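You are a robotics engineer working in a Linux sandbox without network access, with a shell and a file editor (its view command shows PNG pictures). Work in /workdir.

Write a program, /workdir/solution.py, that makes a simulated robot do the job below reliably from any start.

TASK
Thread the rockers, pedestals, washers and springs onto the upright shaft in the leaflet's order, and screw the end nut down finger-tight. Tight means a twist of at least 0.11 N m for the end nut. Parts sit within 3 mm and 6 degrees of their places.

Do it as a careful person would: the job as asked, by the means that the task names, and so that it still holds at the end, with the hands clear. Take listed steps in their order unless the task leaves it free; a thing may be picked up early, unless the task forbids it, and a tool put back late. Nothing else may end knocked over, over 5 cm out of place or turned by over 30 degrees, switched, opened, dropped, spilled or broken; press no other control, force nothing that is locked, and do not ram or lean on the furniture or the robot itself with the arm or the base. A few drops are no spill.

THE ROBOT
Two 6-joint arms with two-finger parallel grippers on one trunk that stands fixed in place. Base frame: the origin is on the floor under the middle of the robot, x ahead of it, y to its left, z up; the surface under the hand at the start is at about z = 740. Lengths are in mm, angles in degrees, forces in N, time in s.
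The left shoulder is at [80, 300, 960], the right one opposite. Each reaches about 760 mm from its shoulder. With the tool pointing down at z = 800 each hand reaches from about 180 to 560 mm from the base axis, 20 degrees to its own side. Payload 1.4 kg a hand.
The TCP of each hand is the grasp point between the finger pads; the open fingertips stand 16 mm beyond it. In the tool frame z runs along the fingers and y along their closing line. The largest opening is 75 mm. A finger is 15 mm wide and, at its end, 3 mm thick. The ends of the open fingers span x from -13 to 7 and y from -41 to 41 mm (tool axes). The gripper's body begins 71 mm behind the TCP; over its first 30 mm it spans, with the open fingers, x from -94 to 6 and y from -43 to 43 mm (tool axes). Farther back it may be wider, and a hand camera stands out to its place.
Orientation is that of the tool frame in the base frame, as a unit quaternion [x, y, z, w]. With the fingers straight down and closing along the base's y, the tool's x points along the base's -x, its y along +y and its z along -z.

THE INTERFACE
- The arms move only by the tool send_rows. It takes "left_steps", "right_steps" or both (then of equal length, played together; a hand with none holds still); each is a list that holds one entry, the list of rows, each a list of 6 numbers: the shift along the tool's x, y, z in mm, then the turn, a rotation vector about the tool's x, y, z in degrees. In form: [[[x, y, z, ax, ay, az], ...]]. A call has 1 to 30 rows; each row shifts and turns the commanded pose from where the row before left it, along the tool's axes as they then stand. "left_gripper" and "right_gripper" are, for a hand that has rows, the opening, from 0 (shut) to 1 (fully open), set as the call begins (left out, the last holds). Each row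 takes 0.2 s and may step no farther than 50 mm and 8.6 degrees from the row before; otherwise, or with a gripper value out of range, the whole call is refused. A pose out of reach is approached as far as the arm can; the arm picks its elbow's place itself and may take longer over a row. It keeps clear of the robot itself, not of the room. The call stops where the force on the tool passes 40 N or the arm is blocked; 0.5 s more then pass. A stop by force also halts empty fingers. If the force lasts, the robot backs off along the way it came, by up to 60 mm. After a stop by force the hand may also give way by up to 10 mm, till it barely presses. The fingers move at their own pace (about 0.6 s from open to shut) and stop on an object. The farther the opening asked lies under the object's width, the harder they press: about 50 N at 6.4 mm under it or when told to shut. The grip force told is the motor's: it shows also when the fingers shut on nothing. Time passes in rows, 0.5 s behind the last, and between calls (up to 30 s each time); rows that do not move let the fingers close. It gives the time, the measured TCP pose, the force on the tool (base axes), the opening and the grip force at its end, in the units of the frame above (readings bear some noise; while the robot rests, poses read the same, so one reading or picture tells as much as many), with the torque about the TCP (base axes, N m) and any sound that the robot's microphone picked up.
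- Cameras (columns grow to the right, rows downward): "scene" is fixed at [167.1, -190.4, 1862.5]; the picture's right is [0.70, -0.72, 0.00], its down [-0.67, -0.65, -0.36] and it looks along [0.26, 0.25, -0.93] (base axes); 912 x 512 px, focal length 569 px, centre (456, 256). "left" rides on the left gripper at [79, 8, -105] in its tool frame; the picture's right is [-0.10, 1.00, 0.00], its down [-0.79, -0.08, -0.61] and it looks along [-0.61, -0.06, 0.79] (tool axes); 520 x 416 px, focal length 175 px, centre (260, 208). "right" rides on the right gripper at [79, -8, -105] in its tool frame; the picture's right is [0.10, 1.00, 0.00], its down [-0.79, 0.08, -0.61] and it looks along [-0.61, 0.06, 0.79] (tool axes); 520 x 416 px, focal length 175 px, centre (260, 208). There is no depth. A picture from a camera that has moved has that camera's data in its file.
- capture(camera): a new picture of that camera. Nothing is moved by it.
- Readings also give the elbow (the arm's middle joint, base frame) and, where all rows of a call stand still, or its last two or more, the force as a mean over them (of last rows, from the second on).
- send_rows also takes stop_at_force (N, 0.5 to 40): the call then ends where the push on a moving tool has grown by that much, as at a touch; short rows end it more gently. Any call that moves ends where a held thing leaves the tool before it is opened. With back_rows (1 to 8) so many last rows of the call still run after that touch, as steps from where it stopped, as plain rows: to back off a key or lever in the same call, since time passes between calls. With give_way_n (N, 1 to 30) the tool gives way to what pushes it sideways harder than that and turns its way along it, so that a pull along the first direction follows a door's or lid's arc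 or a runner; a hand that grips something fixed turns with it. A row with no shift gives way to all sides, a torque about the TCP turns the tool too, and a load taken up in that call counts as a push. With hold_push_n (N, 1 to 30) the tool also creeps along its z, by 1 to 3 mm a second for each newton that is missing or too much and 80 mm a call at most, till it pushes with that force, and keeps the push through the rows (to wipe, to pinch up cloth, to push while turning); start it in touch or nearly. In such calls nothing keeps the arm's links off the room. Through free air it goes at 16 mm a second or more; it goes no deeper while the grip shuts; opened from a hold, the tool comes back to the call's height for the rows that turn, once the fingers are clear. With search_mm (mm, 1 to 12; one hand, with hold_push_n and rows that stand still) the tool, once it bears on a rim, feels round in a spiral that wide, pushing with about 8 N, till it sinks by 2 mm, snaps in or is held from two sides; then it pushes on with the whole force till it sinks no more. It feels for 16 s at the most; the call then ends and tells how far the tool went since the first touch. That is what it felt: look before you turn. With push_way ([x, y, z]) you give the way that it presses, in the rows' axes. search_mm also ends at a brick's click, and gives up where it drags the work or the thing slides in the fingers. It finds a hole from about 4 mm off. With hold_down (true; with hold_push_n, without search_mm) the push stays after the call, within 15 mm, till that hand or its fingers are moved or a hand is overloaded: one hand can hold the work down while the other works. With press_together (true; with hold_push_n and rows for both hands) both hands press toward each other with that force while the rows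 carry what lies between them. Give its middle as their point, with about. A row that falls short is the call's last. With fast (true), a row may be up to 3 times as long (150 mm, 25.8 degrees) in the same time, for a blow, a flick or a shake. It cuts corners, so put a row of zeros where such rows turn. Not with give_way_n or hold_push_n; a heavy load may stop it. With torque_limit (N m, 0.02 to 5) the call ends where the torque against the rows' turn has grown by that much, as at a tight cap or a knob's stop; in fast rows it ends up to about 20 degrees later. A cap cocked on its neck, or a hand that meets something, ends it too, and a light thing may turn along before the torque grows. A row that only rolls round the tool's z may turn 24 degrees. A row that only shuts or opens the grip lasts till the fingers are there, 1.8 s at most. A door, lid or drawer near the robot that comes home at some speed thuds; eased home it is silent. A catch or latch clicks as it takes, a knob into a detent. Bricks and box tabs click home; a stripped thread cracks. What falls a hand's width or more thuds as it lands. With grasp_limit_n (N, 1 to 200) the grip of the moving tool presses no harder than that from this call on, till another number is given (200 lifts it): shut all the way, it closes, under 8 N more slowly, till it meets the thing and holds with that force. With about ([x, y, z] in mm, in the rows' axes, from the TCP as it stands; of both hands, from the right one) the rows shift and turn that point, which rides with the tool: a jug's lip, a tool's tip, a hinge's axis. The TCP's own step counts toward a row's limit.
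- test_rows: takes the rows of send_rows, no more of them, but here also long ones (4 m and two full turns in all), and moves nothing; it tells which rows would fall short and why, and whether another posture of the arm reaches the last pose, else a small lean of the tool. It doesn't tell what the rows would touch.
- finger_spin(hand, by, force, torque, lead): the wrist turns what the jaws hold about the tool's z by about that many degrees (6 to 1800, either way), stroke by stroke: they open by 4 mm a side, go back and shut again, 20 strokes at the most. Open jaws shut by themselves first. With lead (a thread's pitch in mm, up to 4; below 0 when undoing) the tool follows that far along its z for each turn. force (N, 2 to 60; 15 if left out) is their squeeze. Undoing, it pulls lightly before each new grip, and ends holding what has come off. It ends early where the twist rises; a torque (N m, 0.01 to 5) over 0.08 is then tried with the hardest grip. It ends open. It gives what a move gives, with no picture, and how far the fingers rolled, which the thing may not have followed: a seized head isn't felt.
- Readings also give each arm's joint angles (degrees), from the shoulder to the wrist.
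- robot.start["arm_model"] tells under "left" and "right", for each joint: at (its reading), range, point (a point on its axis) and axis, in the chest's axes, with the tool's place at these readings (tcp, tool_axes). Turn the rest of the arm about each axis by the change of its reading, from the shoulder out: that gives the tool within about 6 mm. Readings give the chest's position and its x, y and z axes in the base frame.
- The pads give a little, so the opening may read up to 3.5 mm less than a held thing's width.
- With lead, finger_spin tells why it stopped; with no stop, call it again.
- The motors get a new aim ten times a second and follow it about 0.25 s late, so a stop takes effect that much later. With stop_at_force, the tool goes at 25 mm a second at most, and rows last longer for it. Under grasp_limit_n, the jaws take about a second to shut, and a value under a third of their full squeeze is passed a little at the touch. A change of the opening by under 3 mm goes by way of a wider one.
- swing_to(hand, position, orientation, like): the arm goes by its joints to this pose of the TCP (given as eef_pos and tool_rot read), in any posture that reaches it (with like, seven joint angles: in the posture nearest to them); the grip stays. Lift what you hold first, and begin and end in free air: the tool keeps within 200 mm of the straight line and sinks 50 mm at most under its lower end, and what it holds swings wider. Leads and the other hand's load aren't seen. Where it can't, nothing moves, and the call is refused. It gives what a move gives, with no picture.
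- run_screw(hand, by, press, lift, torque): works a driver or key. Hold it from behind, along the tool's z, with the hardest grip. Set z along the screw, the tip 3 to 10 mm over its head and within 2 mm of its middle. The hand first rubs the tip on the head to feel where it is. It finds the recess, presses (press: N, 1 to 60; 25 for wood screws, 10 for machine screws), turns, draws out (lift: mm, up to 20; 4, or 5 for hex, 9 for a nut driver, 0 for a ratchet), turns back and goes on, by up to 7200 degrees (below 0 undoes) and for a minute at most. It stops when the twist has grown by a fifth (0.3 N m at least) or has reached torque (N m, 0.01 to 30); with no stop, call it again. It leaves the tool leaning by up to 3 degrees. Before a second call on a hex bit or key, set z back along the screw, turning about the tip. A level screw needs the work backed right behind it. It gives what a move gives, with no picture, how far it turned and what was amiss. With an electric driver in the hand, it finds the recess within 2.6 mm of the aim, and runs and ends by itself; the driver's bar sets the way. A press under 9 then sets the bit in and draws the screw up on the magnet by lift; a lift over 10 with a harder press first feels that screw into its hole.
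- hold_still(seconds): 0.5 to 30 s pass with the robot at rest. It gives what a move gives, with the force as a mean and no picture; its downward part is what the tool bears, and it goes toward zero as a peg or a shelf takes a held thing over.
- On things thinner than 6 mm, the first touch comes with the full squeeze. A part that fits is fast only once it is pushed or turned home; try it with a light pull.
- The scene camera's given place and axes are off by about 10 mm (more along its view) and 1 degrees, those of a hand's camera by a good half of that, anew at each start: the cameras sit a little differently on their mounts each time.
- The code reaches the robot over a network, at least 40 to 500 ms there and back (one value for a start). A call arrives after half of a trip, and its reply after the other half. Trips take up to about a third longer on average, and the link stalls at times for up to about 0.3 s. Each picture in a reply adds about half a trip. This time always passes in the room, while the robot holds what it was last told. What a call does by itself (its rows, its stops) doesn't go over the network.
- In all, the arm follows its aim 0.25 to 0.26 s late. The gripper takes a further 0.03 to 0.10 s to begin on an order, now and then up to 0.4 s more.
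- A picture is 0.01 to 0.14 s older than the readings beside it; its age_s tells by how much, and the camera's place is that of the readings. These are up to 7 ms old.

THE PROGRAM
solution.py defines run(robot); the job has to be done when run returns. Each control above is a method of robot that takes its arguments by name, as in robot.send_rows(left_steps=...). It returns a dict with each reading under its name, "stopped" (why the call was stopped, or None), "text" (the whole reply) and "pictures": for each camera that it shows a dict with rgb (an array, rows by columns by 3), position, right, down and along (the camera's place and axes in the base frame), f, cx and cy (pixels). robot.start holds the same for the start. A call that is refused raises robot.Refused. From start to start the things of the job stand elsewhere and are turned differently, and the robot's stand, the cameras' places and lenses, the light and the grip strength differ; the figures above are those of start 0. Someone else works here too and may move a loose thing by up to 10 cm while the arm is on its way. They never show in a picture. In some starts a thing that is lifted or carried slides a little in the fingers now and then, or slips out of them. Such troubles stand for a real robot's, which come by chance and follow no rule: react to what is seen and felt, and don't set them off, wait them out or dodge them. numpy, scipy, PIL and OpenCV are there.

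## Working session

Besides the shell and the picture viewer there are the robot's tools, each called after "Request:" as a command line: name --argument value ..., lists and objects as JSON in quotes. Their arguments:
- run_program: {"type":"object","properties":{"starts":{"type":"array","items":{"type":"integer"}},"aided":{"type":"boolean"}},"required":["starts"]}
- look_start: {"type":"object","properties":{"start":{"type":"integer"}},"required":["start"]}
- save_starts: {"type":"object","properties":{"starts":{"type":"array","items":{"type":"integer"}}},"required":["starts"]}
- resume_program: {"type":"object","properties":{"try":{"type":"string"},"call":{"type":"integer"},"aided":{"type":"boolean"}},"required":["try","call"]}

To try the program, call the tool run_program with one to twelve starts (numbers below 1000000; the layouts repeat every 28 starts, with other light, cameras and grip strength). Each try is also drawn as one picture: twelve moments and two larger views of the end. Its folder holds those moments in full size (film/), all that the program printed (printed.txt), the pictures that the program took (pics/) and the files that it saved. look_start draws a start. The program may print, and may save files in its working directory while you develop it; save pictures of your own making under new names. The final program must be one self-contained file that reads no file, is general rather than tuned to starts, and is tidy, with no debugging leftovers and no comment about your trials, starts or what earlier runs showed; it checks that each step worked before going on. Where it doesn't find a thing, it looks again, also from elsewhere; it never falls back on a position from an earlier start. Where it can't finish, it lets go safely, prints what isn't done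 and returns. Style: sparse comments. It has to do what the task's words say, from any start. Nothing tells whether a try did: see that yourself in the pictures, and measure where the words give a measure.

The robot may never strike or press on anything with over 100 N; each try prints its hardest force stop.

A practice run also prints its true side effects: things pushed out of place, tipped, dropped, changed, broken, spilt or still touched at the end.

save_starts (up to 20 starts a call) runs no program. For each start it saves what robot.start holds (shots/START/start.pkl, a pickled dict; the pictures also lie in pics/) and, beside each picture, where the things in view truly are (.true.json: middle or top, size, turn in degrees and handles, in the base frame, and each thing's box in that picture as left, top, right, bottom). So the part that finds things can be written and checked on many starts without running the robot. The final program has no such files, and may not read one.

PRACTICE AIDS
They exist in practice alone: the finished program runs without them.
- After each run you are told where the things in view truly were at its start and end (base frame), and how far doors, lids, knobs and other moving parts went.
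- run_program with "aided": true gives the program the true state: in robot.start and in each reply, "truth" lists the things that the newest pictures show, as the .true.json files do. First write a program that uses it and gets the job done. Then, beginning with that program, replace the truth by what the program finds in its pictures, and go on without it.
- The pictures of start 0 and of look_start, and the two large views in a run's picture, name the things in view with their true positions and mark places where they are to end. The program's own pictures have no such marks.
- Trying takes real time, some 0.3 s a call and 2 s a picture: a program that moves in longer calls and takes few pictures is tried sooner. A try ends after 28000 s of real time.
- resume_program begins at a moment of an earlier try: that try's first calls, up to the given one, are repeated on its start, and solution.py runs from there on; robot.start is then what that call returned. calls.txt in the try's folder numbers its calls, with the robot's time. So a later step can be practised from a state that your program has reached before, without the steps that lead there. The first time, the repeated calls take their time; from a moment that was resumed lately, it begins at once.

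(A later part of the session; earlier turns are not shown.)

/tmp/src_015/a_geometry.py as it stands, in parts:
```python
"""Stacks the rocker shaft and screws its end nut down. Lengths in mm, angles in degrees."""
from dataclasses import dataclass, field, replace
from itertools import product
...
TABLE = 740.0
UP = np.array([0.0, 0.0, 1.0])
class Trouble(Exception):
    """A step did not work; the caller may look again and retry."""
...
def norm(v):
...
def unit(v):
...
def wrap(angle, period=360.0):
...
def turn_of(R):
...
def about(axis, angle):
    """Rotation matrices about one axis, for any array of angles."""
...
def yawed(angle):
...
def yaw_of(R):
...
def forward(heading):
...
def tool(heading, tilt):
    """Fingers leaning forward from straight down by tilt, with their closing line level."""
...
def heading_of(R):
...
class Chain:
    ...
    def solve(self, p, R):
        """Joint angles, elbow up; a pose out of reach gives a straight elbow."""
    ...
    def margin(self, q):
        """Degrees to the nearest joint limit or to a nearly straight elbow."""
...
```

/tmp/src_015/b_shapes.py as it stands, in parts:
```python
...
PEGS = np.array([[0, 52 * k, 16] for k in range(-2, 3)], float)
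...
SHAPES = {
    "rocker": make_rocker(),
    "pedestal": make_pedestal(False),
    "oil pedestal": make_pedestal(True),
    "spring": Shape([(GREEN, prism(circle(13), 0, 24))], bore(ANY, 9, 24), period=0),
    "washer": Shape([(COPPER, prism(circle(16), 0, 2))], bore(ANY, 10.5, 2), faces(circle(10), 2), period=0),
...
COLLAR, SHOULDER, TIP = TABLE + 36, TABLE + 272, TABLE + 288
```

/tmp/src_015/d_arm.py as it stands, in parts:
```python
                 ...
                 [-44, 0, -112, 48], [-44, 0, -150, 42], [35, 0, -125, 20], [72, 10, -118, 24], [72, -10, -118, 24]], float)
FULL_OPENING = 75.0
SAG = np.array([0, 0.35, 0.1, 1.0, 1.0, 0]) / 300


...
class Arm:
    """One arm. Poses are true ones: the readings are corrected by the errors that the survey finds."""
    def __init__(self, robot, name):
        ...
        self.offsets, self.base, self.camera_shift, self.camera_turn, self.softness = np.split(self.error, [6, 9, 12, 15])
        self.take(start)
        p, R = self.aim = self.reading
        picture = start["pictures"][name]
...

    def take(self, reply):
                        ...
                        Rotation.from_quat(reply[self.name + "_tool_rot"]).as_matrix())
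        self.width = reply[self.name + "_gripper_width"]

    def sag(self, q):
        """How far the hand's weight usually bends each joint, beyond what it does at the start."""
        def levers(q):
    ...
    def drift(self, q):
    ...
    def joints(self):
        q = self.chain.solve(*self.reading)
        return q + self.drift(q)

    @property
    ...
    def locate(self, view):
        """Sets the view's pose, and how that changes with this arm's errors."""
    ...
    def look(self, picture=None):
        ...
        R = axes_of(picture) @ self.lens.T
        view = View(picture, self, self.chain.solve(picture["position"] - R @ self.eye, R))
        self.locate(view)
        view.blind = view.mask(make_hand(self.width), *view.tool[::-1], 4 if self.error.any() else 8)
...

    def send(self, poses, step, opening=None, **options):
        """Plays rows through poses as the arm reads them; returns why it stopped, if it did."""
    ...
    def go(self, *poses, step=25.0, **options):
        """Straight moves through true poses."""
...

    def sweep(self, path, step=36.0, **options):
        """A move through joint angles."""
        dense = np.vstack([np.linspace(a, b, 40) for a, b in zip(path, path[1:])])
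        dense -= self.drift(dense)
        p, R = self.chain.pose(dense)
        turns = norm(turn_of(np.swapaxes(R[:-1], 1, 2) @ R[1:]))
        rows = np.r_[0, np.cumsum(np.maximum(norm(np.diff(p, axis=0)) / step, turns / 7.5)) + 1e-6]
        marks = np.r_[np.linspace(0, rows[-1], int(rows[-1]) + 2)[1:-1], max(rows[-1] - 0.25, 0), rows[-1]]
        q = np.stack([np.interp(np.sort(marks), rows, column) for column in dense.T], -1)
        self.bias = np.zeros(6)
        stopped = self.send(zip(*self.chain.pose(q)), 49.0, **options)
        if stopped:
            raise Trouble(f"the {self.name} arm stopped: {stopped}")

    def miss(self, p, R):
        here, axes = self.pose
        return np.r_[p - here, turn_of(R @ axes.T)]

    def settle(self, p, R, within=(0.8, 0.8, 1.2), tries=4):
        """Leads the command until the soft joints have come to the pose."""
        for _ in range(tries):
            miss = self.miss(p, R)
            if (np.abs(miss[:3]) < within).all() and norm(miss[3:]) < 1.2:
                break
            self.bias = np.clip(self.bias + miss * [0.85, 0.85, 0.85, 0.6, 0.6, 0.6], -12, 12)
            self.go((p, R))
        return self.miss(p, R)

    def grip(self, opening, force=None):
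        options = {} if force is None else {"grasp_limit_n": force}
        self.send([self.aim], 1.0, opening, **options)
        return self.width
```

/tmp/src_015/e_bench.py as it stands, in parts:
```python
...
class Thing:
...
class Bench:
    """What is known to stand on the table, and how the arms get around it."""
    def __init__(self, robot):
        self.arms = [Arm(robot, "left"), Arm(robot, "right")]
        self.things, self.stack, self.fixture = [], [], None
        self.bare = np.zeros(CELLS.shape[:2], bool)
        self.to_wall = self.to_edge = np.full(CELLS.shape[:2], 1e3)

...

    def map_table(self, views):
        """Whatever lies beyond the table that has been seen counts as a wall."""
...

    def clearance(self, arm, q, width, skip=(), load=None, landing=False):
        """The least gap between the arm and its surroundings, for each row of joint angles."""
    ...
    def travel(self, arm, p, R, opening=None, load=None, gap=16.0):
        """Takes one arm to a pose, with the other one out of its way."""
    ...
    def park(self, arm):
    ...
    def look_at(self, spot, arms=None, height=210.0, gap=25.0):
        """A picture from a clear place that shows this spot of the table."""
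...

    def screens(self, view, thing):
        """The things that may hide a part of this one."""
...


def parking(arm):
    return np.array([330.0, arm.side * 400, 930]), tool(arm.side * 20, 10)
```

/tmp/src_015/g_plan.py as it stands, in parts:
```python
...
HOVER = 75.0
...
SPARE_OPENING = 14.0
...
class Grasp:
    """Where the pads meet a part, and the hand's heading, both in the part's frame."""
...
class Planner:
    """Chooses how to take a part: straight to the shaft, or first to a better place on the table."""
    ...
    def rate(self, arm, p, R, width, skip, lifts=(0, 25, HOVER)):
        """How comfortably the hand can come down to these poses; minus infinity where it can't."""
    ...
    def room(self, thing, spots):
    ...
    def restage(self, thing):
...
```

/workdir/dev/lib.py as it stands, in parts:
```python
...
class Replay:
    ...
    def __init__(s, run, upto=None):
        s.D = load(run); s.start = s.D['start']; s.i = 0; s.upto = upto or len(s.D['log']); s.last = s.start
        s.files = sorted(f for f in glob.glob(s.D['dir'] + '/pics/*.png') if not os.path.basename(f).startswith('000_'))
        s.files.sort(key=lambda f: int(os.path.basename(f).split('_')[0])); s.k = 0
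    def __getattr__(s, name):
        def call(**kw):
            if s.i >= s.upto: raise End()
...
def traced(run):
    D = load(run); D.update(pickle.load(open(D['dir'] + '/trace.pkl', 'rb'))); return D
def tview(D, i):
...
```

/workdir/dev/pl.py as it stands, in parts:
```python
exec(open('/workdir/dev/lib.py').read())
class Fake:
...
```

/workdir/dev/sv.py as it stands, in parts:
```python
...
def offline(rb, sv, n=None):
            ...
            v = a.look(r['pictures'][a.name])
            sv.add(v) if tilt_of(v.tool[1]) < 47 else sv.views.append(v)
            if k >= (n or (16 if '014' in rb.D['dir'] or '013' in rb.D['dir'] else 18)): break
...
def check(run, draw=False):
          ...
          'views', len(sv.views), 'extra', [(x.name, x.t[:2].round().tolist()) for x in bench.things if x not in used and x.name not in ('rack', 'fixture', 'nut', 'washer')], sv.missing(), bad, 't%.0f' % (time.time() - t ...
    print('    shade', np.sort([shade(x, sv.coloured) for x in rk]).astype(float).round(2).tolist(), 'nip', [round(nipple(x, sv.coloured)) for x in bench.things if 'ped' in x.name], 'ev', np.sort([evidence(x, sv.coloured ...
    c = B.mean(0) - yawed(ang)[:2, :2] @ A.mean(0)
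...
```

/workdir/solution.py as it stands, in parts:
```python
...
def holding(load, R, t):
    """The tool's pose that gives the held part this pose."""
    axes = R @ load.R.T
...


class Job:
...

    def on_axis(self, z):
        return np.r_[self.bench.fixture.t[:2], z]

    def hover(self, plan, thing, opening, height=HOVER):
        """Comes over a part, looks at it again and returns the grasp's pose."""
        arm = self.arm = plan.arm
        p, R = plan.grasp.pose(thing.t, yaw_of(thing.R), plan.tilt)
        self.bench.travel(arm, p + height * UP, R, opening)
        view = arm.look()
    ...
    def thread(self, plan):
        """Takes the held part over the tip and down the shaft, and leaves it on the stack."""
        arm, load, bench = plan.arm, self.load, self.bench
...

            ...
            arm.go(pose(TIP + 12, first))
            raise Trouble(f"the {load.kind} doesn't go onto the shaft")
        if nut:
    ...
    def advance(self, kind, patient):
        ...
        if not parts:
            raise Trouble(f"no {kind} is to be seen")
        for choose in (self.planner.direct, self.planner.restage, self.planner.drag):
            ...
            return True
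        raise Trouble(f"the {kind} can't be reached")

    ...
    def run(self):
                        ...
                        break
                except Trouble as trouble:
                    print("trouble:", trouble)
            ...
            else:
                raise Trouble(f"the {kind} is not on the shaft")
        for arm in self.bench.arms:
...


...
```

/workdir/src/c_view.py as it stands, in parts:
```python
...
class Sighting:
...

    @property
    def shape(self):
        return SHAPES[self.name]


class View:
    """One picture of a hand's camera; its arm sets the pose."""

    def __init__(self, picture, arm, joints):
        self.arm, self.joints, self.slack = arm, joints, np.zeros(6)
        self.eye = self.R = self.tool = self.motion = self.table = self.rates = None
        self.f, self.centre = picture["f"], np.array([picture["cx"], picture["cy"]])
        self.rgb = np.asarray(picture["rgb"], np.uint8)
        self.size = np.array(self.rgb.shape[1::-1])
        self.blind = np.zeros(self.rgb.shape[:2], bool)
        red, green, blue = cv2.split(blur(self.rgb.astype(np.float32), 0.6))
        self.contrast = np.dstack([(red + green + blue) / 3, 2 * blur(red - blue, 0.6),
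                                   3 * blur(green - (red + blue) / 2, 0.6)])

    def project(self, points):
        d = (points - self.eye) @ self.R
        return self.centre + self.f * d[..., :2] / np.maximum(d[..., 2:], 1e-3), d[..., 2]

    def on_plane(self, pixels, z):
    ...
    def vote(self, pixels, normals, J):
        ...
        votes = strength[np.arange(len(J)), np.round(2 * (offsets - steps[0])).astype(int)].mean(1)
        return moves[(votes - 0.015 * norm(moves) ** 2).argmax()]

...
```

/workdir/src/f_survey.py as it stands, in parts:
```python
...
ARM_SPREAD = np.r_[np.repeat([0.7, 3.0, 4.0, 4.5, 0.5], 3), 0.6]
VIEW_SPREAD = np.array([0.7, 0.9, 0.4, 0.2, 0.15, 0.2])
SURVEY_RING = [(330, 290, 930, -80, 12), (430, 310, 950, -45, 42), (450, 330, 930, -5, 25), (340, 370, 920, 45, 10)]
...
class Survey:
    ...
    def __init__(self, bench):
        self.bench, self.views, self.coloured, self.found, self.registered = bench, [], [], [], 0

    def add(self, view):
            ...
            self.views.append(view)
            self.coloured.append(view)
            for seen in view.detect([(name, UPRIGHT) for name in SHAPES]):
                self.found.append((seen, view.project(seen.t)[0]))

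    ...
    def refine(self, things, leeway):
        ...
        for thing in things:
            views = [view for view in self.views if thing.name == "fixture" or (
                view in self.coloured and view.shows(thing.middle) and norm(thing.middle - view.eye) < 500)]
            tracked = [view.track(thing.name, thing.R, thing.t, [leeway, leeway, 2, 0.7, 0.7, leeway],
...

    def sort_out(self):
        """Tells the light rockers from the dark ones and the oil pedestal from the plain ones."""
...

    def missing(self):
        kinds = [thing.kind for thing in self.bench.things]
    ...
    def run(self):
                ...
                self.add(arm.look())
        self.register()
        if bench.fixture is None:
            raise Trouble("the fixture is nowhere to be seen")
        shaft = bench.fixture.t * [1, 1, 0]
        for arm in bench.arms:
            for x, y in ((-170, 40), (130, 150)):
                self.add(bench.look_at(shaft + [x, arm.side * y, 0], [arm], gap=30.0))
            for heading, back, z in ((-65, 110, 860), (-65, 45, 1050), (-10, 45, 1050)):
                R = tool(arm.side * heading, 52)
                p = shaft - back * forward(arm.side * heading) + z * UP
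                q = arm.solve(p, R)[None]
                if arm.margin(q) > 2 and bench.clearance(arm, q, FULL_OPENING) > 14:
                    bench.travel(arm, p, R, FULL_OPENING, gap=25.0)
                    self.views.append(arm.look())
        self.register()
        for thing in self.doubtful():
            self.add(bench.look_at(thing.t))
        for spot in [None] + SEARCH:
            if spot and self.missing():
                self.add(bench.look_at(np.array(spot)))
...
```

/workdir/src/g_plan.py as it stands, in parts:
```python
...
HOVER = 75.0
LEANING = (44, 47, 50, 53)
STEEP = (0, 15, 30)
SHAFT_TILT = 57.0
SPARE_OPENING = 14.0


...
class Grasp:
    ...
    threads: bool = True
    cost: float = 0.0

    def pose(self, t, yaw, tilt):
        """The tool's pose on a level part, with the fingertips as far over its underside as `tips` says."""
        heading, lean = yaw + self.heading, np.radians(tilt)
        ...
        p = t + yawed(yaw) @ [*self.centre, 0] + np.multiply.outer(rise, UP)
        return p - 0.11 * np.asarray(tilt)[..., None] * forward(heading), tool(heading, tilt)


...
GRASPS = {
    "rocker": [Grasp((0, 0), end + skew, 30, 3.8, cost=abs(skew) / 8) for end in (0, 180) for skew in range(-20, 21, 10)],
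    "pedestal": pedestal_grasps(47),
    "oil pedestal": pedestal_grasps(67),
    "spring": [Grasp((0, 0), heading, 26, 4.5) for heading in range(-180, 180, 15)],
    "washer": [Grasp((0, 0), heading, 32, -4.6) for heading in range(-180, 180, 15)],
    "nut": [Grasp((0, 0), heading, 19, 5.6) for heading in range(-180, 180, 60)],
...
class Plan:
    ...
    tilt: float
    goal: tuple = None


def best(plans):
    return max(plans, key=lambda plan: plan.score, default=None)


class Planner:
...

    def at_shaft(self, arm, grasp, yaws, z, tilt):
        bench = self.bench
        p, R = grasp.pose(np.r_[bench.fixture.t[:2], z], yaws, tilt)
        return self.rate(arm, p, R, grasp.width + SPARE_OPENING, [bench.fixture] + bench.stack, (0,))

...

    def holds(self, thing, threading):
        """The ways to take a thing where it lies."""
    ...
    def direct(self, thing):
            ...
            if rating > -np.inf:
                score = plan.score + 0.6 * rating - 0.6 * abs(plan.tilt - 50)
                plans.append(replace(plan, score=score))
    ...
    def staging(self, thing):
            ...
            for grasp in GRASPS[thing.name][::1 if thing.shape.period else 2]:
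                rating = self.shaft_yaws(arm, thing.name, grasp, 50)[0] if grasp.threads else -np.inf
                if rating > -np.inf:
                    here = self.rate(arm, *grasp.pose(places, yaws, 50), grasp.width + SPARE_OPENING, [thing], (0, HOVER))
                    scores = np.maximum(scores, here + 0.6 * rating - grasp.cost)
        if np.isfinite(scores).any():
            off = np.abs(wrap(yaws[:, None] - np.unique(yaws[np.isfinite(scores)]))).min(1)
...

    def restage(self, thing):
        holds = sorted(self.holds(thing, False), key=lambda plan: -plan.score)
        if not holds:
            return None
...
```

```bash
cd /workdir && python3 - <<'E'
import re
def sub(f, a, b, n=1):
    s=open(f).read(); assert a in s, (f, a); open(f,'w').write(s.replace(a,b) if n==0 else s.replace(a,b,n))
sub('src/a_geometry.py','from dataclasses import','from copy import copy\nfrom dataclasses import')
sub('src/c_view.py','votes - 0.015 *','votes - 0.01 *')
f='src/d_arm.py'
sub(f,'FULL_OPENING = 75.0\n','FULL_OPENING = 75.0\nWAIST_PLAY = 0.13\n')
sub(f,'''        self.take(start)
''','''        self.waist = self.chain.at[0]
        self.take(start)
''')
sub(f,'''        self.width = reply[self.name + "_gripper_width"]
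''','''        self.width = reply[self.name + "_gripper_width"]
        self.motors = self.chain.solve(*self.reading)
        self.waist = np.clip(self.waist, self.motors[0] - WAIST_PLAY, self.motors[0] + WAIST_PLAY)
''')
sub(f,'''        q = self.chain.solve(*self.reading)
        return q + self.drift(q)
''','''        return np.r_[self.waist, self.motors[1:]] + self.drift(self.motors)
''')
sub(f,'''        view = View(picture, self, self.chain.solve(picture["position"] - R @ self.eye, R))
''','''        view = View(picture, self, np.r_[self.waist, self.chain.solve(picture["position"] - R @ self.eye, R)[1:]])
''')
s=open(f).read()
a=s.index('    def sweep(self')
s=s[:a]+'''    def sweep(self, path, step=36.0, **options):
        """A move through joint angles, from free air."""
        if norm(self.aim[0] - self.reading[0]) > 22 or norm(turn_of(self.aim[1].T @ self.reading[1])) > 6:
            self.aim = self.reading  # The robot has backed off by itself after a stop.
        dense = np.vstack([np.linspace(a, b, 40) for a, b in zip(path, path[1:])])
        dense -= self.drift(dense)
        p, R = self.chain.pose(dense)
        turns = norm(turn_of(np.swapaxes(R[:-1], 1, 2) @ R[1:]))
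        rows = np.r_[0, np.cumsum(np.maximum(norm(np.diff(p, axis=0)) / step, turns / 7.5)) + 1e-6]
        marks = np.r_[np.linspace(0, rows[-1], int(rows[-1]) + 2)[1:-1], max(rows[-1] - 0.25, 0), rows[-1]]
        q = np.stack([np.interp(np.sort(marks), rows, column) for column in dense.T], -1)
        self.bias = np.zeros(6)
        stopped = self.send(zip(*self.chain.pose(q)), 49.0, **options)
        if stopped:
            raise Trouble(f"the {self.name} arm stopped: {stopped}")
        swings = dense[:, 0] - dense[-1, 0]
        for swing in swings[np.abs(swings) > 1][-1:]:
            self.waist = self.motors[0] + WAIST_PLAY * np.sign(swing)

    def miss(self, p, R):
        here, axes = self.pose
        return np.r_[p - here, turn_of(R @ axes.T)]

    def trim(self, p, R):
        """Leads the command by what the soft joints fall short of this pose."""
        self.bias = np.clip(self.bias + self.miss(p, R) * [0.85, 0.85, 0.85, 0.6, 0.6, 0.6], -22, 22)

    def settle(self, p, R, within=(0.8, 0.8, 1.5), tries=3):
        for _ in range(tries):
            miss = self.miss(p, R)
            if (np.abs(miss[:3]) < within).all() and norm(miss[3:]) < 1.0:
                break
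            self.trim(p, R)
            self.go((p, R), step=5)

    def lower(self, p, R, height=14.0):
        """Comes down to a pose, the last part slowly and with the joints' lag allowed for."""
        self.go((p + (height + 8) * UP, R), (p + height * UP, R), step=16)
        self.trim(p + height * UP, R)
        self.go((p, R), step=5)

    def grip(self, opening, force=None):
        options = {} if force is None else {"grasp_limit_n": force}
        self.send([self.aim], 1.0, opening, **options)
        return self.width
'''
open(f,'w').write(s)

f='src/e_bench.py'
sub(f,'''        self.things, self.stack, self.fixture = [], [], None
''','''        self.things, self.gone, self.stack, self.fixture = [], [], [], None
''')
sub(f,'''    def map_table(self''','''    def on_axis(self, z):
        return np.r_[self.fixture.t[:2], z]

    def forget(self, thing):
        self.things.remove(thing)
        self.gone.append(thing)

    def map_table(self''')

f='src/f_survey.py'
sub(f,'VIEW_SPREAD = np.array([0.7, 0.9, 0.4, 0.2, 0.15, 0.2])','VIEW_SPREAD = np.array([0.6, 0.6, 0.5, 0.17, 0.17, 0.15])')
sub(f,'''self.bench, self.views, self.coloured, self.found, self.registered = bench, [], [], [], 0
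''','''self.bench, self.views, self.coloured, self.found = bench, [], [], []
        self.registered, self.divide = 0, 0.0
''')
s=open(f).read()
a=s.index('    def sort_out(self):'); b=s.index('    def missing(self):')
s=s[:a]+'''    def learn(self, view, load=None):
        """Adds a view of the known things to the fit."""
        bench, kept = self.bench, copy(view)
        kept.slack = np.zeros(6)
        for thing in bench.things:
            if thing is bench.fixture or (view.shows(thing.middle) and norm(thing.middle - view.eye) < 450):
                seen = kept.track(thing.name, thing.R, thing.t, [3, 3, 1.5, 0.6, 0.6, 2], bench.screens(view, thing, load))
                if seen.support > 0.6 and len(seen.points) > 20:
                    thing.sightings.append(seen)
        kept.rgb = kept.contrast = kept.blind = None
        self.views.append(kept)
        adjust(bench.arms, self.views, bench.things + bench.gone, (4, 2, 1))
        for part in bench.stack:
            part.t = bench.on_axis(part.t[2])
        view.arm.locate(view)

    def classify(self, thing, views):
        """Tells a light rocker from a dark one and the oil pedestal from a plain one."""
        thing.kind = thing.name
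        if thing.name == "rocker":
            thing.kind = "inlet rocker" if shade(thing, views) > self.divide else "exhaust rocker"
        elif family(thing.name) == "pedestal":
            thing.name, thing.kind = ("oil pedestal",) * 2 if nipple(thing, views) > 0 else ("pedestal", "plain pedestal")

    def sort_out(self):
        shades = [shade(thing, self.coloured) for thing in self.bench.things if thing.name == "rocker"]
        self.divide = np.median(shades) if len(shades) == 6 else 0.0
        for thing in self.bench.things:
            self.classify(thing, self.coloured)

    def seek(self, lost):
        """Looks for a part around its last place, and then all over the table."""
        bench = self.bench
        ring = [lost.t[:2] + 120 * forward(angle)[:2] for angle in range(0, 360, 90)]
        for spot in [lost.t[:2]] + ring + sorted(SEARCH, key=lambda spot: norm(spot - lost.t[:2])):
            view = bench.look_at(np.array(spot))
            if view is not None:
                self.learn(view)
                view.read_colours()
                for seen in sorted(self.candidates(view, lost.name), key=lambda seen: norm(seen.t - lost.t)):
                    found = self.confirm(seen)
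                    if found is not None:
                        bench.things.append(found)
                        if found.kind == lost.kind:
                            return

    def candidates(self, view, name):
        """Sightings of this shape that no known thing accounts for."""
        bench = self.bench
        sightings = view.detect([(other, UPRIGHT) for other in SHAPES])
        for rack in [thing for thing in bench.things if thing.name == "rack" and name == "washer"]:
            sightings += [view.track(name, UPRIGHT, rack.t + rack.R @ peg, [1.5, 1.5, 1, 0.5, 0.5, 0]) for peg in PEGS]
        return [seen for seen in sightings if family(seen.name) == family(name) and seen.support > 0.5
                and not any(overlap(other, Thing(name, seen.R, seen.t)) for other in bench.things if other.name != "rack")]

    def confirm(self, seen):
        """The thing behind a sighting, if a second picture shows it too."""
        t = np.r_[seen.t[:2], TABLE if seen.t[2] < TABLE + 8 else TABLE + PEGS[0, 2]]
        view = self.bench.look_at(t, height=170.0) or seen.view
        view.read_colours()
        seen = view.track(seen.name, yawed(yaw_of(seen.R)), t, [4, 4, 1, 0.5, 0.5, 5])
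        if seen.support < 0.55:
            return None
        found = Thing(seen.name, yawed(yaw_of(seen.R)), np.r_[seen.t[:2], t[2]])
        self.classify(found, [view])
        return found

'''+s[b:]
s=s.replace('''            for heading, back, z in ((-65, 110, 860), (-65, 45, 1050), (-10, 45, 1050)):
                R = tool(arm.side * heading, 52)
                p = shaft - back * forward(arm.side * heading) + z * UP
                q = arm.solve(p, R)[None]
                if arm.margin(q) > 2 and bench.clearance(arm, q, FULL_OPENING) > 14:
                    bench.travel(arm, p, R, FULL_OPENING, gap=25.0)
                    self.views.append(arm.look())
        self.register()
''','''        self.register()
''')
s=s.replace('''                self.register()


SEARCH''','''                self.register()
        self.calibrate()

    def calibrate(self):
        """Pictures from postures like those of the job."""
        bench = self.bench
        for arm in bench.arms:
            poses = [(np.array([430, arm.side * 290, 850]), heading) for heading in (75, -80)]
            poses += [(bench.on_axis(z) - back * forward(arm.side * heading), heading)
                      for heading, back, z in ((-65, 110, 860), (-65, 45, 1050), (-10, 45, 1050))]
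            for p, heading in poses:
                R = tool(arm.side * heading, 50)
                q = arm.solve(p, R)[None]
                if arm.margin(q) > 2 and bench.clearance(arm, q, FULL_OPENING) > 14:
                    bench.travel(arm, p, R, FULL_OPENING, gap=25.0)
                    self.learn(arm.look())


SEARCH''')
s=s.replace('''            views = [view for view in self.views if thing.name == "fixture" or (
                view in self.coloured and view.shows(thing.middle) and norm(thing.middle - view.eye) < 500)]''','''            views = [view for view in self.views if thing.name == "fixture" or (
                view.shows(thing.middle) and norm(thing.middle - view.eye) < 500)]''')
s=s.replace('''self.bench, self.views, self.coloured, self.found = bench, [], [], []''','''self.bench, self.views, self.found = bench, [], []''').replace('            self.coloured.append(view)\n','').replace('self.coloured','self.views')
open(f,'w').write(s)

f='src/e_bench.py'
s=open(f).read()
a=s.index('    def screens(self'); b=s.index('def parking')
s=s[:a]+'''    def screens(self, view, thing, load=None):
        """The things that may hide a part of this one."""
        ray, (p, R) = unit(thing.middle - view.eye), view.tool
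        held = [] if load is None else [(load.shape, R @ load.R, p + R @ load.t)]
        return held + [(other.shape, other.R, other.t) for other in self.things + self.stack if other is not thing
                       and norm(np.cross(other.middle - view.eye, ray)) < other.shape.radius + thing.shape.radius
                       and (other.middle - thing.middle) @ ray < other.shape.radius + thing.shape.radius]


'''+s[b:]
open(f,'w').write(s)

f='src/g_plan.py'
sub(f,'''LEANING = (44, 47, 50, 53)
STEEP = (0, 15, 30)
SHAFT_TILT = 57.0
''','''OVER_TIP = TIP + 18
LEANING = (44, 47, 50, 52, 54)
STEEP = (0, 15, 30)
''')
sub(f,'''    cost: float = 0.0

    def pose''','''    cost: float = 0.0
    lead: float = 5.5

    def pose''')
sub(f,'''        return p - 0.11 * np.asarray(tilt)[..., None] * forward(heading), tool(heading, tilt)
''','''        lead = np.interp(tilt, (0, 50, 54), (0, 5.5, self.lead))
        return p - np.asarray(lead)[..., None] * forward(heading), tool(heading, tilt)


def body_gap(p, R, axis):
    """How far the upper edge of the gripper's body stays from the shaft; infinite where it stays over the tip."""
    corner = p + R @ [-94, 0, -71]
    return (axis - corner) @ forward(heading_of(R)) - 7.5 if corner[2] < TIP + 12 else np.inf
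''')
sub(f,'''    "rocker": [Grasp((0, 0), end + skew, 30, 3.8, cost=abs(skew) / 8) for end in (0, 180) for skew in range(-20, 21, 10)],''',
'''    "rocker": [Grasp((0, 0), end + skew, 30, 4.2, cost=abs(skew) / 8, lead=9)
               for end in (0, 180) for skew in range(-20, 21, 10)],''')
sub(f,'Grasp((0, 0), heading, 26, 4.5)','Grasp((0, 0), heading, 26, 6.5, lead=9)')
sub(f,'Grasp((0, 0), heading, 32, -4.6)','Grasp((0, 0), heading, 32, -4.6, lead=9)')
s=open(f).read()
a=s.index('    def at_shaft('); b=s.index('    def holds(')
s=s[:a]+'''    @property
    def turning_height(self):
        return min(self.bench.top + 16, SHOULDER - 7)

    def at_shaft(self, arm, grasp, yaws, z, tilt):
        bench = self.bench
        p, R = grasp.pose(bench.on_axis(z), yaws, tilt)
        return self.rate(arm, p, R, grasp.width + SPARE_OPENING, [bench.fixture] + bench.stack, (0,))

    def shaft_yaws(self, arm, name, grasp, tilt):
        """A rating of this grasp at the shaft, and the part's best yaws over the tip and on the stack."""
        seat, low = self.bench.on_axis(self.bench.top), self.turning_height
        yaws = arm.side * np.arange(-85.0, 26, 5) - grasp.heading
        ends = np.full(len(yaws), self.target_yaw) if SHAPES[name].period == 360 else yaws
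        turns = wrap(ends - yaws)
        stages = [(yaws, OVER_TIP), (yaws, low), (ends - turns / 2, low), (ends, low + 10), (ends, seat[2])]
        rating = np.min([self.at_shaft(arm, grasp, *stage, tilt) for stage in stages], 0)
        usable = (np.abs(turns) < 60) & (body_gap(*grasp.pose(seat, 0.0, tilt), seat) > 3)
        rating = np.where(usable, rating - np.abs(turns) / 8, -np.inf)
        i = rating.argmax()
        return rating[i], (ends[i] - turns[i], ends[i])

'''+s[b:]
s=s.replace('''                rating = self.shaft_yaws(arm, thing.name, grasp, 50)[0] if grasp.threads else -np.inf
                if rating > -np.inf:
                    here = self.rate(arm, *grasp.pose(places, yaws, 50), grasp.width + SPARE_OPENING, [thing], (0, HOVER))
                    scores = np.maximum(scores, here + 0.6 * rating - grasp.cost)
''','''                for tilt in (50, 54) if grasp.threads else ():
                    rating = self.shaft_yaws(arm, thing.name, grasp, tilt)[0]
                    if rating > -np.inf:
                        here = self.rate(arm, *grasp.pose(places, yaws, tilt), grasp.opening, [thing], (0, HOVER))
                        scores = np.maximum(scores, here + 0.6 * rating - grasp.cost)
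                        break
''')
s=s.replace('grasp.width + SPARE_OPENING','grasp.opening').replace('SPARE_OPENING = 14.0\n','')
s=s.replace('''    def pose(self, t, yaw, tilt):''','''    @property
    def opening(self):
        return self.width + 14 if self.width else 0

    def pose(self, t, yaw, tilt):''')
s=s.replace('''    goal: tuple = None

''','''    goal: tuple = None

    def pose(self, thing):
        return self.grasp.pose(thing.t, yaw_of(thing.R), self.tilt)

''')
s=s.replace('''    def restage(self, thing):
        holds = sorted(self.holds(thing, False), key=lambda plan: -plan.score)
''','''    def restage(self, thing, holds=None):
        holds = holds or sorted(self.holds(thing, False), key=lambda plan: -plan.score)
''')
s=s.replace("score = plan.score + 0.6 * rating - 0.6 * abs(plan.tilt - 50)","score = plan.score + 0.6 * rating - 0.4 * abs(plan.tilt - 50)")
open(f,'w').write(s)
E
cat > src/h_job.py <<'E'


# ---------------------------------------------------------------- the job

FIRM, SNUG, LIGHT = 50.0, 25.0, 9.0
PITCH = 1.5


def holding(load, R, t):
    """The tool's pose that gives the held part this pose."""
    axes = R @ load.R.T
    return t - axes @ load.t, axes


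def backed(p, R, back, up):
    return p - back * forward(heading_of(R)) + up * UP, R


def spin_of(thing, leeway):
    return leeway if thing.shape.period else 0.0


class Job:
    def __init__(self, robot):
        self.bench = Bench(robot)
        self.survey, self.planner = Survey(self.bench), Planner(self.bench)
        self.plan = self.load = None

    def hover(self, thing, height, least):
        """Comes over a part and looks at it; returns it as the hand finds it, and the line of sight."""
        bench, arm = self.bench, self.plan.arm
        bench.travel(arm, *backed(*self.plan.pose(thing), 0, height), self.plan.grasp.opening)
        view = arm.look()
        self.survey.learn(view)
        leeway = 1.5 if thing.name == "washer" and thing.t[2] > TABLE else 3.5
        seen = view.track(thing.name, thing.R, thing.t, [leeway, leeway, 1, 0.6, 0.6, spin_of(thing, 4)],
                          bench.screens(view, thing))
        bench.forget(thing)
        if seen.support < least:
            self.survey.seek(thing)
            raise Trouble(f"the {thing.kind} is not where it was")
        part = Thing(thing.name, yawed(yaw_of(seen.R)), seen.t, kind=thing.kind)
        bench.things.append(replace(part, t=np.r_[part.t[:2], thing.t[2]]))
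        return part, unit(part.middle - view.eye)

    def pick(self, thing, least):
        bench, plan, arm = self.bench, self.plan, self.plan.arm
        part, ray = self.hover(thing, HOVER, least)
        thing = bench.things[-1]
        p, R = plan.pose(part)
        arm.lower(p + 6 * UP, R)
        view, across = arm.look(), unit(np.cross(UP, ray))
        seen = view.track(part.name, part.R, part.t, [3, 2, 0.7, 0.7, 0.7, 0.7], bench.screens(view, thing),
                          np.c_[ray, across, np.cross(ray, across)])
        if seen.support > 0.45:
            part.t = seen.t
        arm.trim(p + 6 * UP, R)
        p, R = plan.pose(part)
        arm.go((p, R), step=4)
        arm.settle(p, R, (1.2, 1.2, 1.5))
        held = self.close_on(part)
        bench.forget(thing)
        arm.go((p + 12 * UP, R), (p + HOVER * UP, R))
        if not held:
            self.survey.seek(thing)
            raise Trouble(f"the fingers didn't close on the {thing.kind}")

    def close_on(self, part):
        """Grips a part, and works out how it then sits in the hand."""
        arm, grasp = self.plan.arm, self.plan.grasp
        if not -3.6 < arm.grip(0, FIRM) - grasp.width < 2:
            arm.grip(grasp.opening)
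            return False
        p, R = arm.pose
        squared = part.shape.period and part.name != "rocker"
        turn = yawed(heading_of(R) - grasp.heading) if squared else part.R
        centre = part.t + part.R @ [*grasp.centre, 0]
        across = forward(heading_of(R) + 90)
        centre -= across * ((centre - p) @ across)
        self.load = Thing(part.name, R.T @ turn, R.T @ (centre - turn @ [*grasp.centre, 0] - p), kind=part.kind)
        return True

    def check_grip(self):
        if self.plan.arm.width < self.plan.grasp.width - 7:
            raise Trouble(f"the {self.load.kind} has left the fingers")

    def check_load(self, view):
        """Measures how the part sits in the fingers; returns how far it has slid."""
        self.check_grip()
        load, (p, R) = self.load, view.tool
        seen = view.track(load.name, R @ load.R, p + R @ load.t, [1, 1, 2.5, 1, 3, spin_of(load, 2.5)],
                          axes=yawed(heading_of(R)))
        slid = norm(R.T @ (seen.t - p) - load.t)
        if seen.support > 0.45:
            load.R, load.t = R.T @ seen.R, R.T @ (seen.t - p)
        return slid

    def put_down(self, spot, yaw):
        arm, load = self.plan.arm, self.load
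        p, R = holding(load, yawed(yaw), spot)
        self.bench.travel(arm, p + HOVER * UP, R, load=load)
        self.check_load(arm.look())
        p, R = holding(load, yawed(yaw), spot)
        arm.lower(p, R)
        arm.settle(p, R, (3, 3, 1.5), 2)
        self.check_grip()
        here, axes = arm.pose
        arm.grip(self.plan.grasp.opening)
        self.load = None
        self.bench.things.append(replace(load, R=yawed(yaw_of(axes @ load.R)), t=np.r_[(here + axes @ load.t)[:2], TABLE]))
        arm.go((p + 25 * UP, R), (p + HOVER * UP, R))

    def drag(self, thing, least):
        plan, arm = self.plan, self.plan.arm
        part, _ = self.hover(thing, 45, least)
        thing = self.bench.things[-1]
        p, R = plan.pose(part)
        p = p + (0.11 * plan.tilt - 14 * np.sin(np.radians(plan.tilt)) + 6) * forward(heading_of(R))
        arm.lower(p + 14 * UP, R, 8)
        arm.settle(p + 14 * UP, R, (1, 1, 2))
        arm.go((p, R), step=5)
        arm.go((p + plan.goal, R), step=10)
        self.bench.forget(thing)
        thing = replace(thing, t=thing.t + (arm.pose[0] - p) * [1, 1, 0])
        arm.go((p + plan.goal + 25 * UP, R), (p + plan.goal + HOVER * UP, R))
        self.survey.seek(thing)

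    def on_shaft(self, z, yaw, shift=0.0):
        """The tool's pose with the held part on the shaft's line, leaning back if the body needs room."""
        seat = self.bench.on_axis(z) + shift
        p, R = holding(self.load, yawed(yaw), seat)
        lean = about(R[:, 1], -np.clip((4 - body_gap(p - 20 * UP, R, seat)) / 2, 0, 3))
        return seat + lean @ (p - seat), lean @ R

    def height(self):
        p, R = self.plan.arm.pose
        return (p + R @ self.load.t)[2]

    def pass_rim(self, yaw, depth, passed, radii):
        """Lowers the part over a rim of the shaft, and feels round where it comes to rest on it."""
        arm, free = self.plan.arm, self.plan.arm.bias.copy()
        for radius in (0, *radii):
            spiral = [self.on_shaft(depth, yaw, radius * np.sin(np.pi * k / 24) ** 0.7 * forward(50 * k))
                      for k in range(1, 24) if radius]
            arm.go(*spiral, self.on_shaft(depth, yaw), step=7 if radius else 5)
            self.check_grip()
            if self.height() < passed:
                arm.bias = free
                return True
            arm.bias[3:] += 0.6 * arm.miss(*self.on_shaft(depth, yaw))[3:]
        arm.bias = free
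        return False

    def thread(self):
        """Takes the held part over the tip and down the shaft, and leaves it on the stack."""
        bench, plan, arm, load = self.bench, self.plan, self.plan.arm, self.load
        first, last = self.planner.shaft_yaws(arm, load.name, plan.grasp, plan.tilt)[1]
        bench.travel(arm, *backed(*self.on_shaft(OVER_TIP + 6, first), 55, 0), load=load)
        view = arm.look()
        self.survey.learn(view, load)
        self.check_load(view)
        arm.go(self.on_shaft(OVER_TIP + 6, first))
        arm.trim(*self.on_shaft(OVER_TIP + 6, first))
        arm.go(self.on_shaft(TIP + 8, first), step=8)
        arm.settle(*self.on_shaft(TIP + 8, first), (0.8, 0.8, 3))
        if load.name == "nut":
            through = self.pass_rim(first, TIP - 14, TIP - 3.5, (4, 6, 8))
        else:
            through = (self.pass_rim(first, TIP - 13, TIP - 6, (6, 9, 12))
                       and self.pass_rim(first, max(SHOULDER - 24, bench.top - 10), max(SHOULDER - 7, bench.top + 3), (5, 7, 9)))
        if not through and not (load.name == "washer" and self.height() < bench.top + 8):
            raise Trouble(f"the {load.kind} doesn't go onto the shaft")
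        if load.name == "nut":
            arm.go(self.on_shaft(self.height() - 1, first), step=5)
            return self.release(self.height(), first)
        return self.seat(first, last)

    def seat(self, first, last):
        """Brings the part, which is on the shaft, down onto the stack and turns it to its place."""
        arm, top, low = self.plan.arm, self.bench.top, self.planner.turning_height
        end = self.on_shaft(top + (3.5 if self.load.name == "washer" else 0.5), last)
        try:
            if top < SHOULDER - 10:
                yaws = np.linspace(first, last, int(abs(last - first) / 5) + 2)
                way = [self.on_shaft(z, first) for z in np.arange(self.height() - 10, low, -10)]
                arm.go(*way, *(self.on_shaft(low, yaw) for yaw in yaws), step=11)
                arm.trim(*self.on_shaft(low, last))
            arm.go(end, step=5)
            arm.settle(*end, (2.5, 2.5, 2), 2)
        except Trouble as trouble:
            print("seat", trouble)
        return self.release(top, last)

    def release(self, z, yaw):
        arm = self.plan.arm
        part, self.load = replace(self.load, R=yawed(yaw), t=self.bench.on_axis(z)), None
        self.bench.stack.append(part)
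        arm.grip(self.plan.grasp.opening)
        self.withdraw()
        return part

    def withdraw(self):
        arm = self.plan.arm
        p, R = arm.pose
        arm.go((p + 12 * UP, R), (p + 26 * UP, R), backed(p, R, 55, 34), step=16)

    def inspect(self, part):
        """Looks at a part on the shaft."""
        view = self.plan.arm.look()
        self.survey.learn(view)
        return view.track(part.name, part.R, part.t, [1, 1, 2, 0.6, 0.6, spin_of(part, 3.5)], self.bench.screens(view, part))

    def square(self, part):
        """Turns the top part until it points as the leaflet shows."""
        for attempt in range(3):
            seen = self.inspect(part)
            error = wrap(yaw_of(seen.R) - self.planner.target_yaw)
            print(part.kind, "s%.2f" % seen.support, seen.t - part.t, "%.1f" % error)
            if part.shape.period != 360 or seen.support < 0.4 or abs(error) < 2.8 or attempt == 2:
                return
            arm, part.R = self.plan.arm, yawed(yaw_of(seen.R))
            p, R = self.plan.pose(part)
            arm.go((p + 26 * UP, R), step=16)
            arm.lower(p, R)
            arm.settle(p, R, (1.2, 1.2, 1.5))
            if self.close_on(part):
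                self.bench.stack.remove(part)
                end = self.on_shaft(part.t[2] + 1, self.planner.target_yaw)
                arm.go(end, step=5)
                arm.settle(*end, (2.5, 2.5, 2.5), 2)
                part = self.release(part.t[2], self.planner.target_yaw)
            else:
                self.withdraw()

    def screw(self, nut):
        bench, arm = self.bench, self.plan.arm
        grasp, tilt = Grasp((0, 0), 0, 19, 5.6), 56
        middles = arm.side * np.arange(-70.0, 11, 5)
        rating = np.min([self.planner.at_shaft(arm, grasp, middles + turn, TIP - 6, tilt) for turn in (-32, 32)], 0)
        start = middles[rating.argmax()] + 30
        z = nut.t[2]

        def pose(heading):
            return grasp.pose(bench.on_axis(z), heading, tilt)

        def arc(a, b):
            return [pose(heading) for heading in np.linspace(a, b, int(abs(a - b) / 8) + 2)[1:]]

        def stroke(heading, force):
            widths = [arm.grip(0, force)]
            for a, b in ((heading, start - 30), (start - 30, start - 60)) if heading > start - 30 else ((heading, start - 60),):
                arm.go(*arc(a, b))
                widths.append(arm.width)
            return widths

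        heading = start - (start - yaw_of(nut.R)) % 60
        bench.travel(arm, *backed(*pose(heading), 50, 26), 36)
        arm.go(backed(*pose(heading), 0, 26))
        arm.lower(*pose(heading))
        for count in range(60):
            if count % 5 == 0:
                view = arm.look()
                self.survey.learn(view)
                seen = view.track("nut", yawed(heading), bench.on_axis(z), [1, 1, 2.5, 0.5, 0.5, 5])
                print("stroke", count, "s%.2f" % seen.support, "%.1f" % z, seen.t - bench.on_axis(0), arm.miss(*pose(heading))[:3])
                if seen.support > 0.5:
                    z = max(seen.t[2], SHOULDER)
                arm.settle(*pose(heading), (1.5, 1.5, 1.5), 2)
            widths = stroke(heading, LIGHT)
            z, heading = max(z - PITCH / 6, SHOULDER), start
            arm.go(*[pose(start - 60)] * 2, *arc(start - 60, start), opening=36)
            if max(widths) > 19.8:
                print("stroke", count, widths)
                if z < SHOULDER + 2.5:
                    break
        print("tight", stroke(heading, SNUG))
        arm.grip(40, FIRM)
        self.withdraw()
        nut.t = bench.on_axis(SHOULDER)
        seen = self.inspect(nut)
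        print("nut", "s%.2f" % seen.support, seen.t - nut.t)

    def fetch(self, kind, attempt):
        """One move toward having a part of this kind in the hand, held so that it goes onto the shaft."""
        planner = self.planner
        parts = [thing for thing in self.bench.things if thing.kind == kind]
        if not parts:
            self.survey.seek(Thing(kind.replace("plain ", "") if "rocker" not in kind else "rocker", UPRIGHT,
                                   self.bench.on_axis(TABLE), kind=kind))
            raise Trouble(f"no {kind} is to be seen")
        least = 0.45 if attempt < 3 else 0.25
        for choose in (planner.direct, planner.restage, planner.drag):
            plans = [(plan, part) for part in parts if (plan := choose(part))]
            plan, part = max(plans, key=lambda pair: pair[0].score, default=(None, None))
            if plan is None or (choose == planner.direct and attempt == 0 and kind != "washer" and plan.score < -18):
                continue
            print(choose.__name__, kind, part.t, plan.arm.name, plan.grasp.heading, plan.tilt, "%.0f" % plan.score)
            self.plan = plan
            if choose == planner.drag:
                self.drag(part, least)
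            else:
                self.pick(part, least)
                if choose == planner.restage:
                    self.put_down(*plan.goal)
            return
        raise Trouble(f"the {kind} can't be reached")

    def recover(self):
        """Gets the hand clear after trouble, and finds a part that has left it."""
        if self.plan is None:
            return
        bench, arm, load = self.bench, self.plan.arm, self.load
        p, R = arm.pose
        near = norm((p - bench.fixture.t)[:2]) < 45
        if load is not None and arm.width < self.plan.grasp.width - 7:
            self.load = None
            arm.grip(self.plan.grasp.opening)
            self.withdraw()
            self.survey.seek(replace(load, t=np.r_[p[:2], TABLE]))
        elif load is not None and near and self.height() < OVER_TIP:
            arm.go((p + (OVER_TIP + 8 - self.height()) * UP, R), step=8)
        elif p[2] < TABLE + 60:
            arm.go((p + HOVER * UP, R))

    def fit(self, kind):
        """Gets one part onto the stack."""
        for attempt in range(10):
            try:
                if self.load is None:
                    self.fetch(kind, attempt)
                if self.load is not None:
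                    return self.thread()
            except Trouble as trouble:
                print("trouble:", str(trouble)[:120])
                self.recover()
        raise Trouble(f"the {kind} is not on the shaft")

    def run(self):
        self.survey.run()
        print("missing", self.survey.missing())
        for kind in ORDER:
            part = self.fit(kind)
            if kind == "nut":
                self.screw(part)
            else:
                self.square(part)
        for arm in self.bench.arms:
            self.bench.park(arm)
E
cat > dev/wrap.py <<'E'


# ---- dev wrapper: records every call and a trace for offline analysis
import pickle as _pickle, time as _time, traceback as _tb, inspect as _inspect, builtins as _b
class _Rec:
    def __init__(s, robot): s._r = robot; s.start = robot.start; s.Refused = robot.Refused; s.log = []; s.shots = 0
    def __getattr__(s, name):
        def call(**kw):
            r = getattr(s._r, name)(**kw)
            keep = dict(r); keep['pictures'] = {c: {k: v for k, v in p.items() if k != 'rgb'} for c, p in (r.get('pictures') or {}).items()}
            s.log.append((name, kw, keep)); s.shots += len(keep['pictures'])
            heard = [l for l in r['text'].split('\n') if l.startswith('heard')]
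            if heard or r.get('stopped'): print('  t=%s' % r.get('clock'), heard, (r.get('stopped') or '')[:150])
            return r
        return call
def run(robot):
    np.set_printoptions(precision=1, suppress=True, linewidth=200)
    rec = _Rec(robot); t0 = _time.process_time()
    calls, views, tracks, out = {}, {}, [], []
    def where():
        f = _inspect.currentframe().f_back.f_back; names = []
        while f and f.f_code.co_name != 'run':
            if f.f_code.co_name not in ('<listcomp>', 'send', '<genexpr>'): names.append(f.f_code.co_name)
            f = f.f_back
        return '>'.join(names[::-1])
    take, look, track = Arm.take, Arm.look, View.track
    def take2(a, r):
        take(a, r)
        if rec.log:
            L = job.load; p, R = a.pose
            calls[len(rec.log)] = dict(arm=a.name, pose=(p, R), q=a.joints, lag=a.aim[0] - a.reading[0], lagR=turn_of(a.aim[1] @ a.reading[1].T), where=where(), bias=a.bias.copy(),
                                       load=L and (L.kind, R @ L.R, p + R @ L.t), axis=job.bench.fixture and job.bench.fixture.t.copy())
    def look2(a, picture=None):
        v = look(a, picture); v.call = len(rec.log)
        views[v.call] = dict(arm=a.name, eye=v.eye, R=v.R, tool=v.tool, f=v.f, width=a.width, where=where(), shot=rec.shots, errors=a.error.copy(), joints=v.joints,
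                             things=[(x.name, x.R.copy(), x.t.copy(), x.kind) for x in job.bench.things + job.bench.stack], load=job.load and (job.load.name, job.load.R.copy(), job.load.t.copy())); return v
    def track2(v, name, R, t, *a, **k):
        s = track(v, name, R, t, *a, **k); w = _inspect.currentframe().f_back.f_code.co_name
        if w not in ('evidence', 'refine', '<listcomp>'): tracks.append(dict(call=v.call, name=name, R0=R.copy(), t0=t.copy(), R=s.R, t=s.t, support=s.support, n=0 if s.points is None else len(s.points), where=w, eye=v.eye, cam=v.R, tool=v.tool))
        return s
    Arm.take, Arm.look, View.track = take2, look2, track2
    globals()['print'] = lambda *a, **k: out.append((len(rec.log), ' '.join(map(str, a))))
    job = Job(rec)
    try: job.run()
    except Exception: out.append((len(rec.log), _tb.format_exc()[-700:])); _b.print(out[-1][1][-200:])
    b = job.bench
    _b.print('calls', len(rec.log), 'cpu %.0f' % (_time.process_time() - t0), 'stack', len(b.stack), 'troubles', sum('trouble' in s for _, s in out))
    _pickle.dump(dict(start=robot.start, log=rec.log, calls=calls, views=views, tracks=tracks, out=out, errors=[a.error for a in b.arms],
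                      fixture=b.fixture and (b.fixture.R, b.fixture.t), maps=(b.to_wall, b.to_edge)), open('log.pkl', 'wb'))
E
python3 - <<'E'
s=open('/workdir/dev/lib.py').read()
s=s.replace('''    D = load(run); D.update(pickle.load(open(D['dir'] + '/trace.pkl', 'rb'))); return D''','''    D = load(run)
    if 'calls' not in D: D.update(pickle.load(open(D['dir'] + '/trace.pkl', 'rb'))); return D
    files = sorted((f for f in glob.glob(D['dir'] + '/pics/*.png') if not os.path.basename(f).startswith('000_')), key=lambda f: int(os.path.basename(f).split('_')[0]))
    for v in D['views'].values(): v['file'] = files[v['shot'] - 1] if 0 < v['shot'] <= len(files) else None
    return D''')
open('/workdir/dev/lib.py','w').write(s)
E
sed -i 's/sv.coloured/sv.views/g; s/sv.add(v) if tilt_of(v.tool\[1\]) < 47 else sv.views.append(v)/if tilt_of(v.tool[1]) < 47: sv.add(v)/' dev/sv.py; cat dev/pl.py; ./build.sh dev; export OMP_NUM_THREADS=1; ls runs | grep -E '^01[345]' | tr '\n' ' '
```

```text
exec(open('/workdir/dev/lib.py').read())
class Fake:
    def __init__(s, st): s.start = st
def setup(s):
    st = pickle.load(open(f'/workdir/shots/{s}/start.pkl', 'rb')); bench = Bench(Fake(st)); T = {}
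    for f in glob.glob(f'/workdir/shots/{s}/pics/*.true.json'):
        for t in json.load(open(f))['things']: T[(t['name'], tuple(t['centre']))] = t
    for t in T.values():
        if t['name'] in CENTRE:
            R, p = truth_pose(t); bench.things.append(Thing(TNAME[t['name']], R if SHAPES[TNAME[t['name']]].period else UPRIGHT, p, kind=KIND[t['name']]))
    W = np.array([x.t for x in bench.things if x.name == 'washer']); c = np.array([np.median(W[:, 0]), W[:, 1].min() + 104, TABLE])
    bench.fixture = Thing('fixture', UPRIGHT, c + [25, 255, 0], kind='fixture'); bench.things += [bench.fixture, Thing('rack', UPRIGHT, c, kind='rack')]
    wall = (CELLS[..., 0] > bench.fixture.t[0] + 245) & (CELLS[..., 1] > bench.fixture.t[1] - 50)
    bench.to_wall = distance_from(wall); bench.to_edge = distance_from(wall | (CELLS[..., 0] < bench.fixture.t[0] - 235) | (np.abs(CELLS[..., 1]) > 560))
    return bench
if __name__ == '__main__':
  for s in eval(sys.argv[1]):
    bench = setup(s); pl = Planner(bench); out = []; t0 = time.time()
    for kind in ORDER[:-1]:
        word = ''
        for k in range(5):
            cands = [x for x in bench.things if x.kind == kind]
            if not cands: word += '?'; th = None; break
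            P = [(pl.direct(x), x) for x in cands]; P = [x for x in P if x[0] and (x[0].score > -14 or k)]
            if P: p, th = max(P, key=lambda x: x[0].score); word += '%s%.0f' % (p.arm.name[0].upper(), -p.score); break
            P = [(pl.restage(x), x) for x in cands]; P = [x for x in P if x[0]]
            if P: p, th = max(P, key=lambda x: x[0].score); th.t, th.R = p.goal[0], yawed(p.goal[1]); word += '%s%.0f>' % (p.arm.name[0], -p.score); continue
            P = [(pl.drag(x), x) for x in cands]; P = [x for x in P if x[0]]
            if P: p, th = max(P, key=lambda x: x[0].score); th.t = th.t + p.goal; word += 'd%.0f>' % -p.score; continue
            word += 'FAIL'; th = cands[0]; break
        out.append(word); name = TNAME.get(kind, {'oil pedestal': 'oil pedestal'}.get(kind, kind))
        if th: bench.things.remove(th)
        bench.stack.append(Thing(name, yawed(-90), np.r_[bench.fixture.t[:2], bench.top]))
    print(s, ' '.join(out), 't%.0f' % (time.time() - t0), flush=True)
1763 solution.py
013_start0 014_start14 014_start18 014_start3 014_start5 014_start7 014_start9 015_start11 015_start5 015_start9 
```

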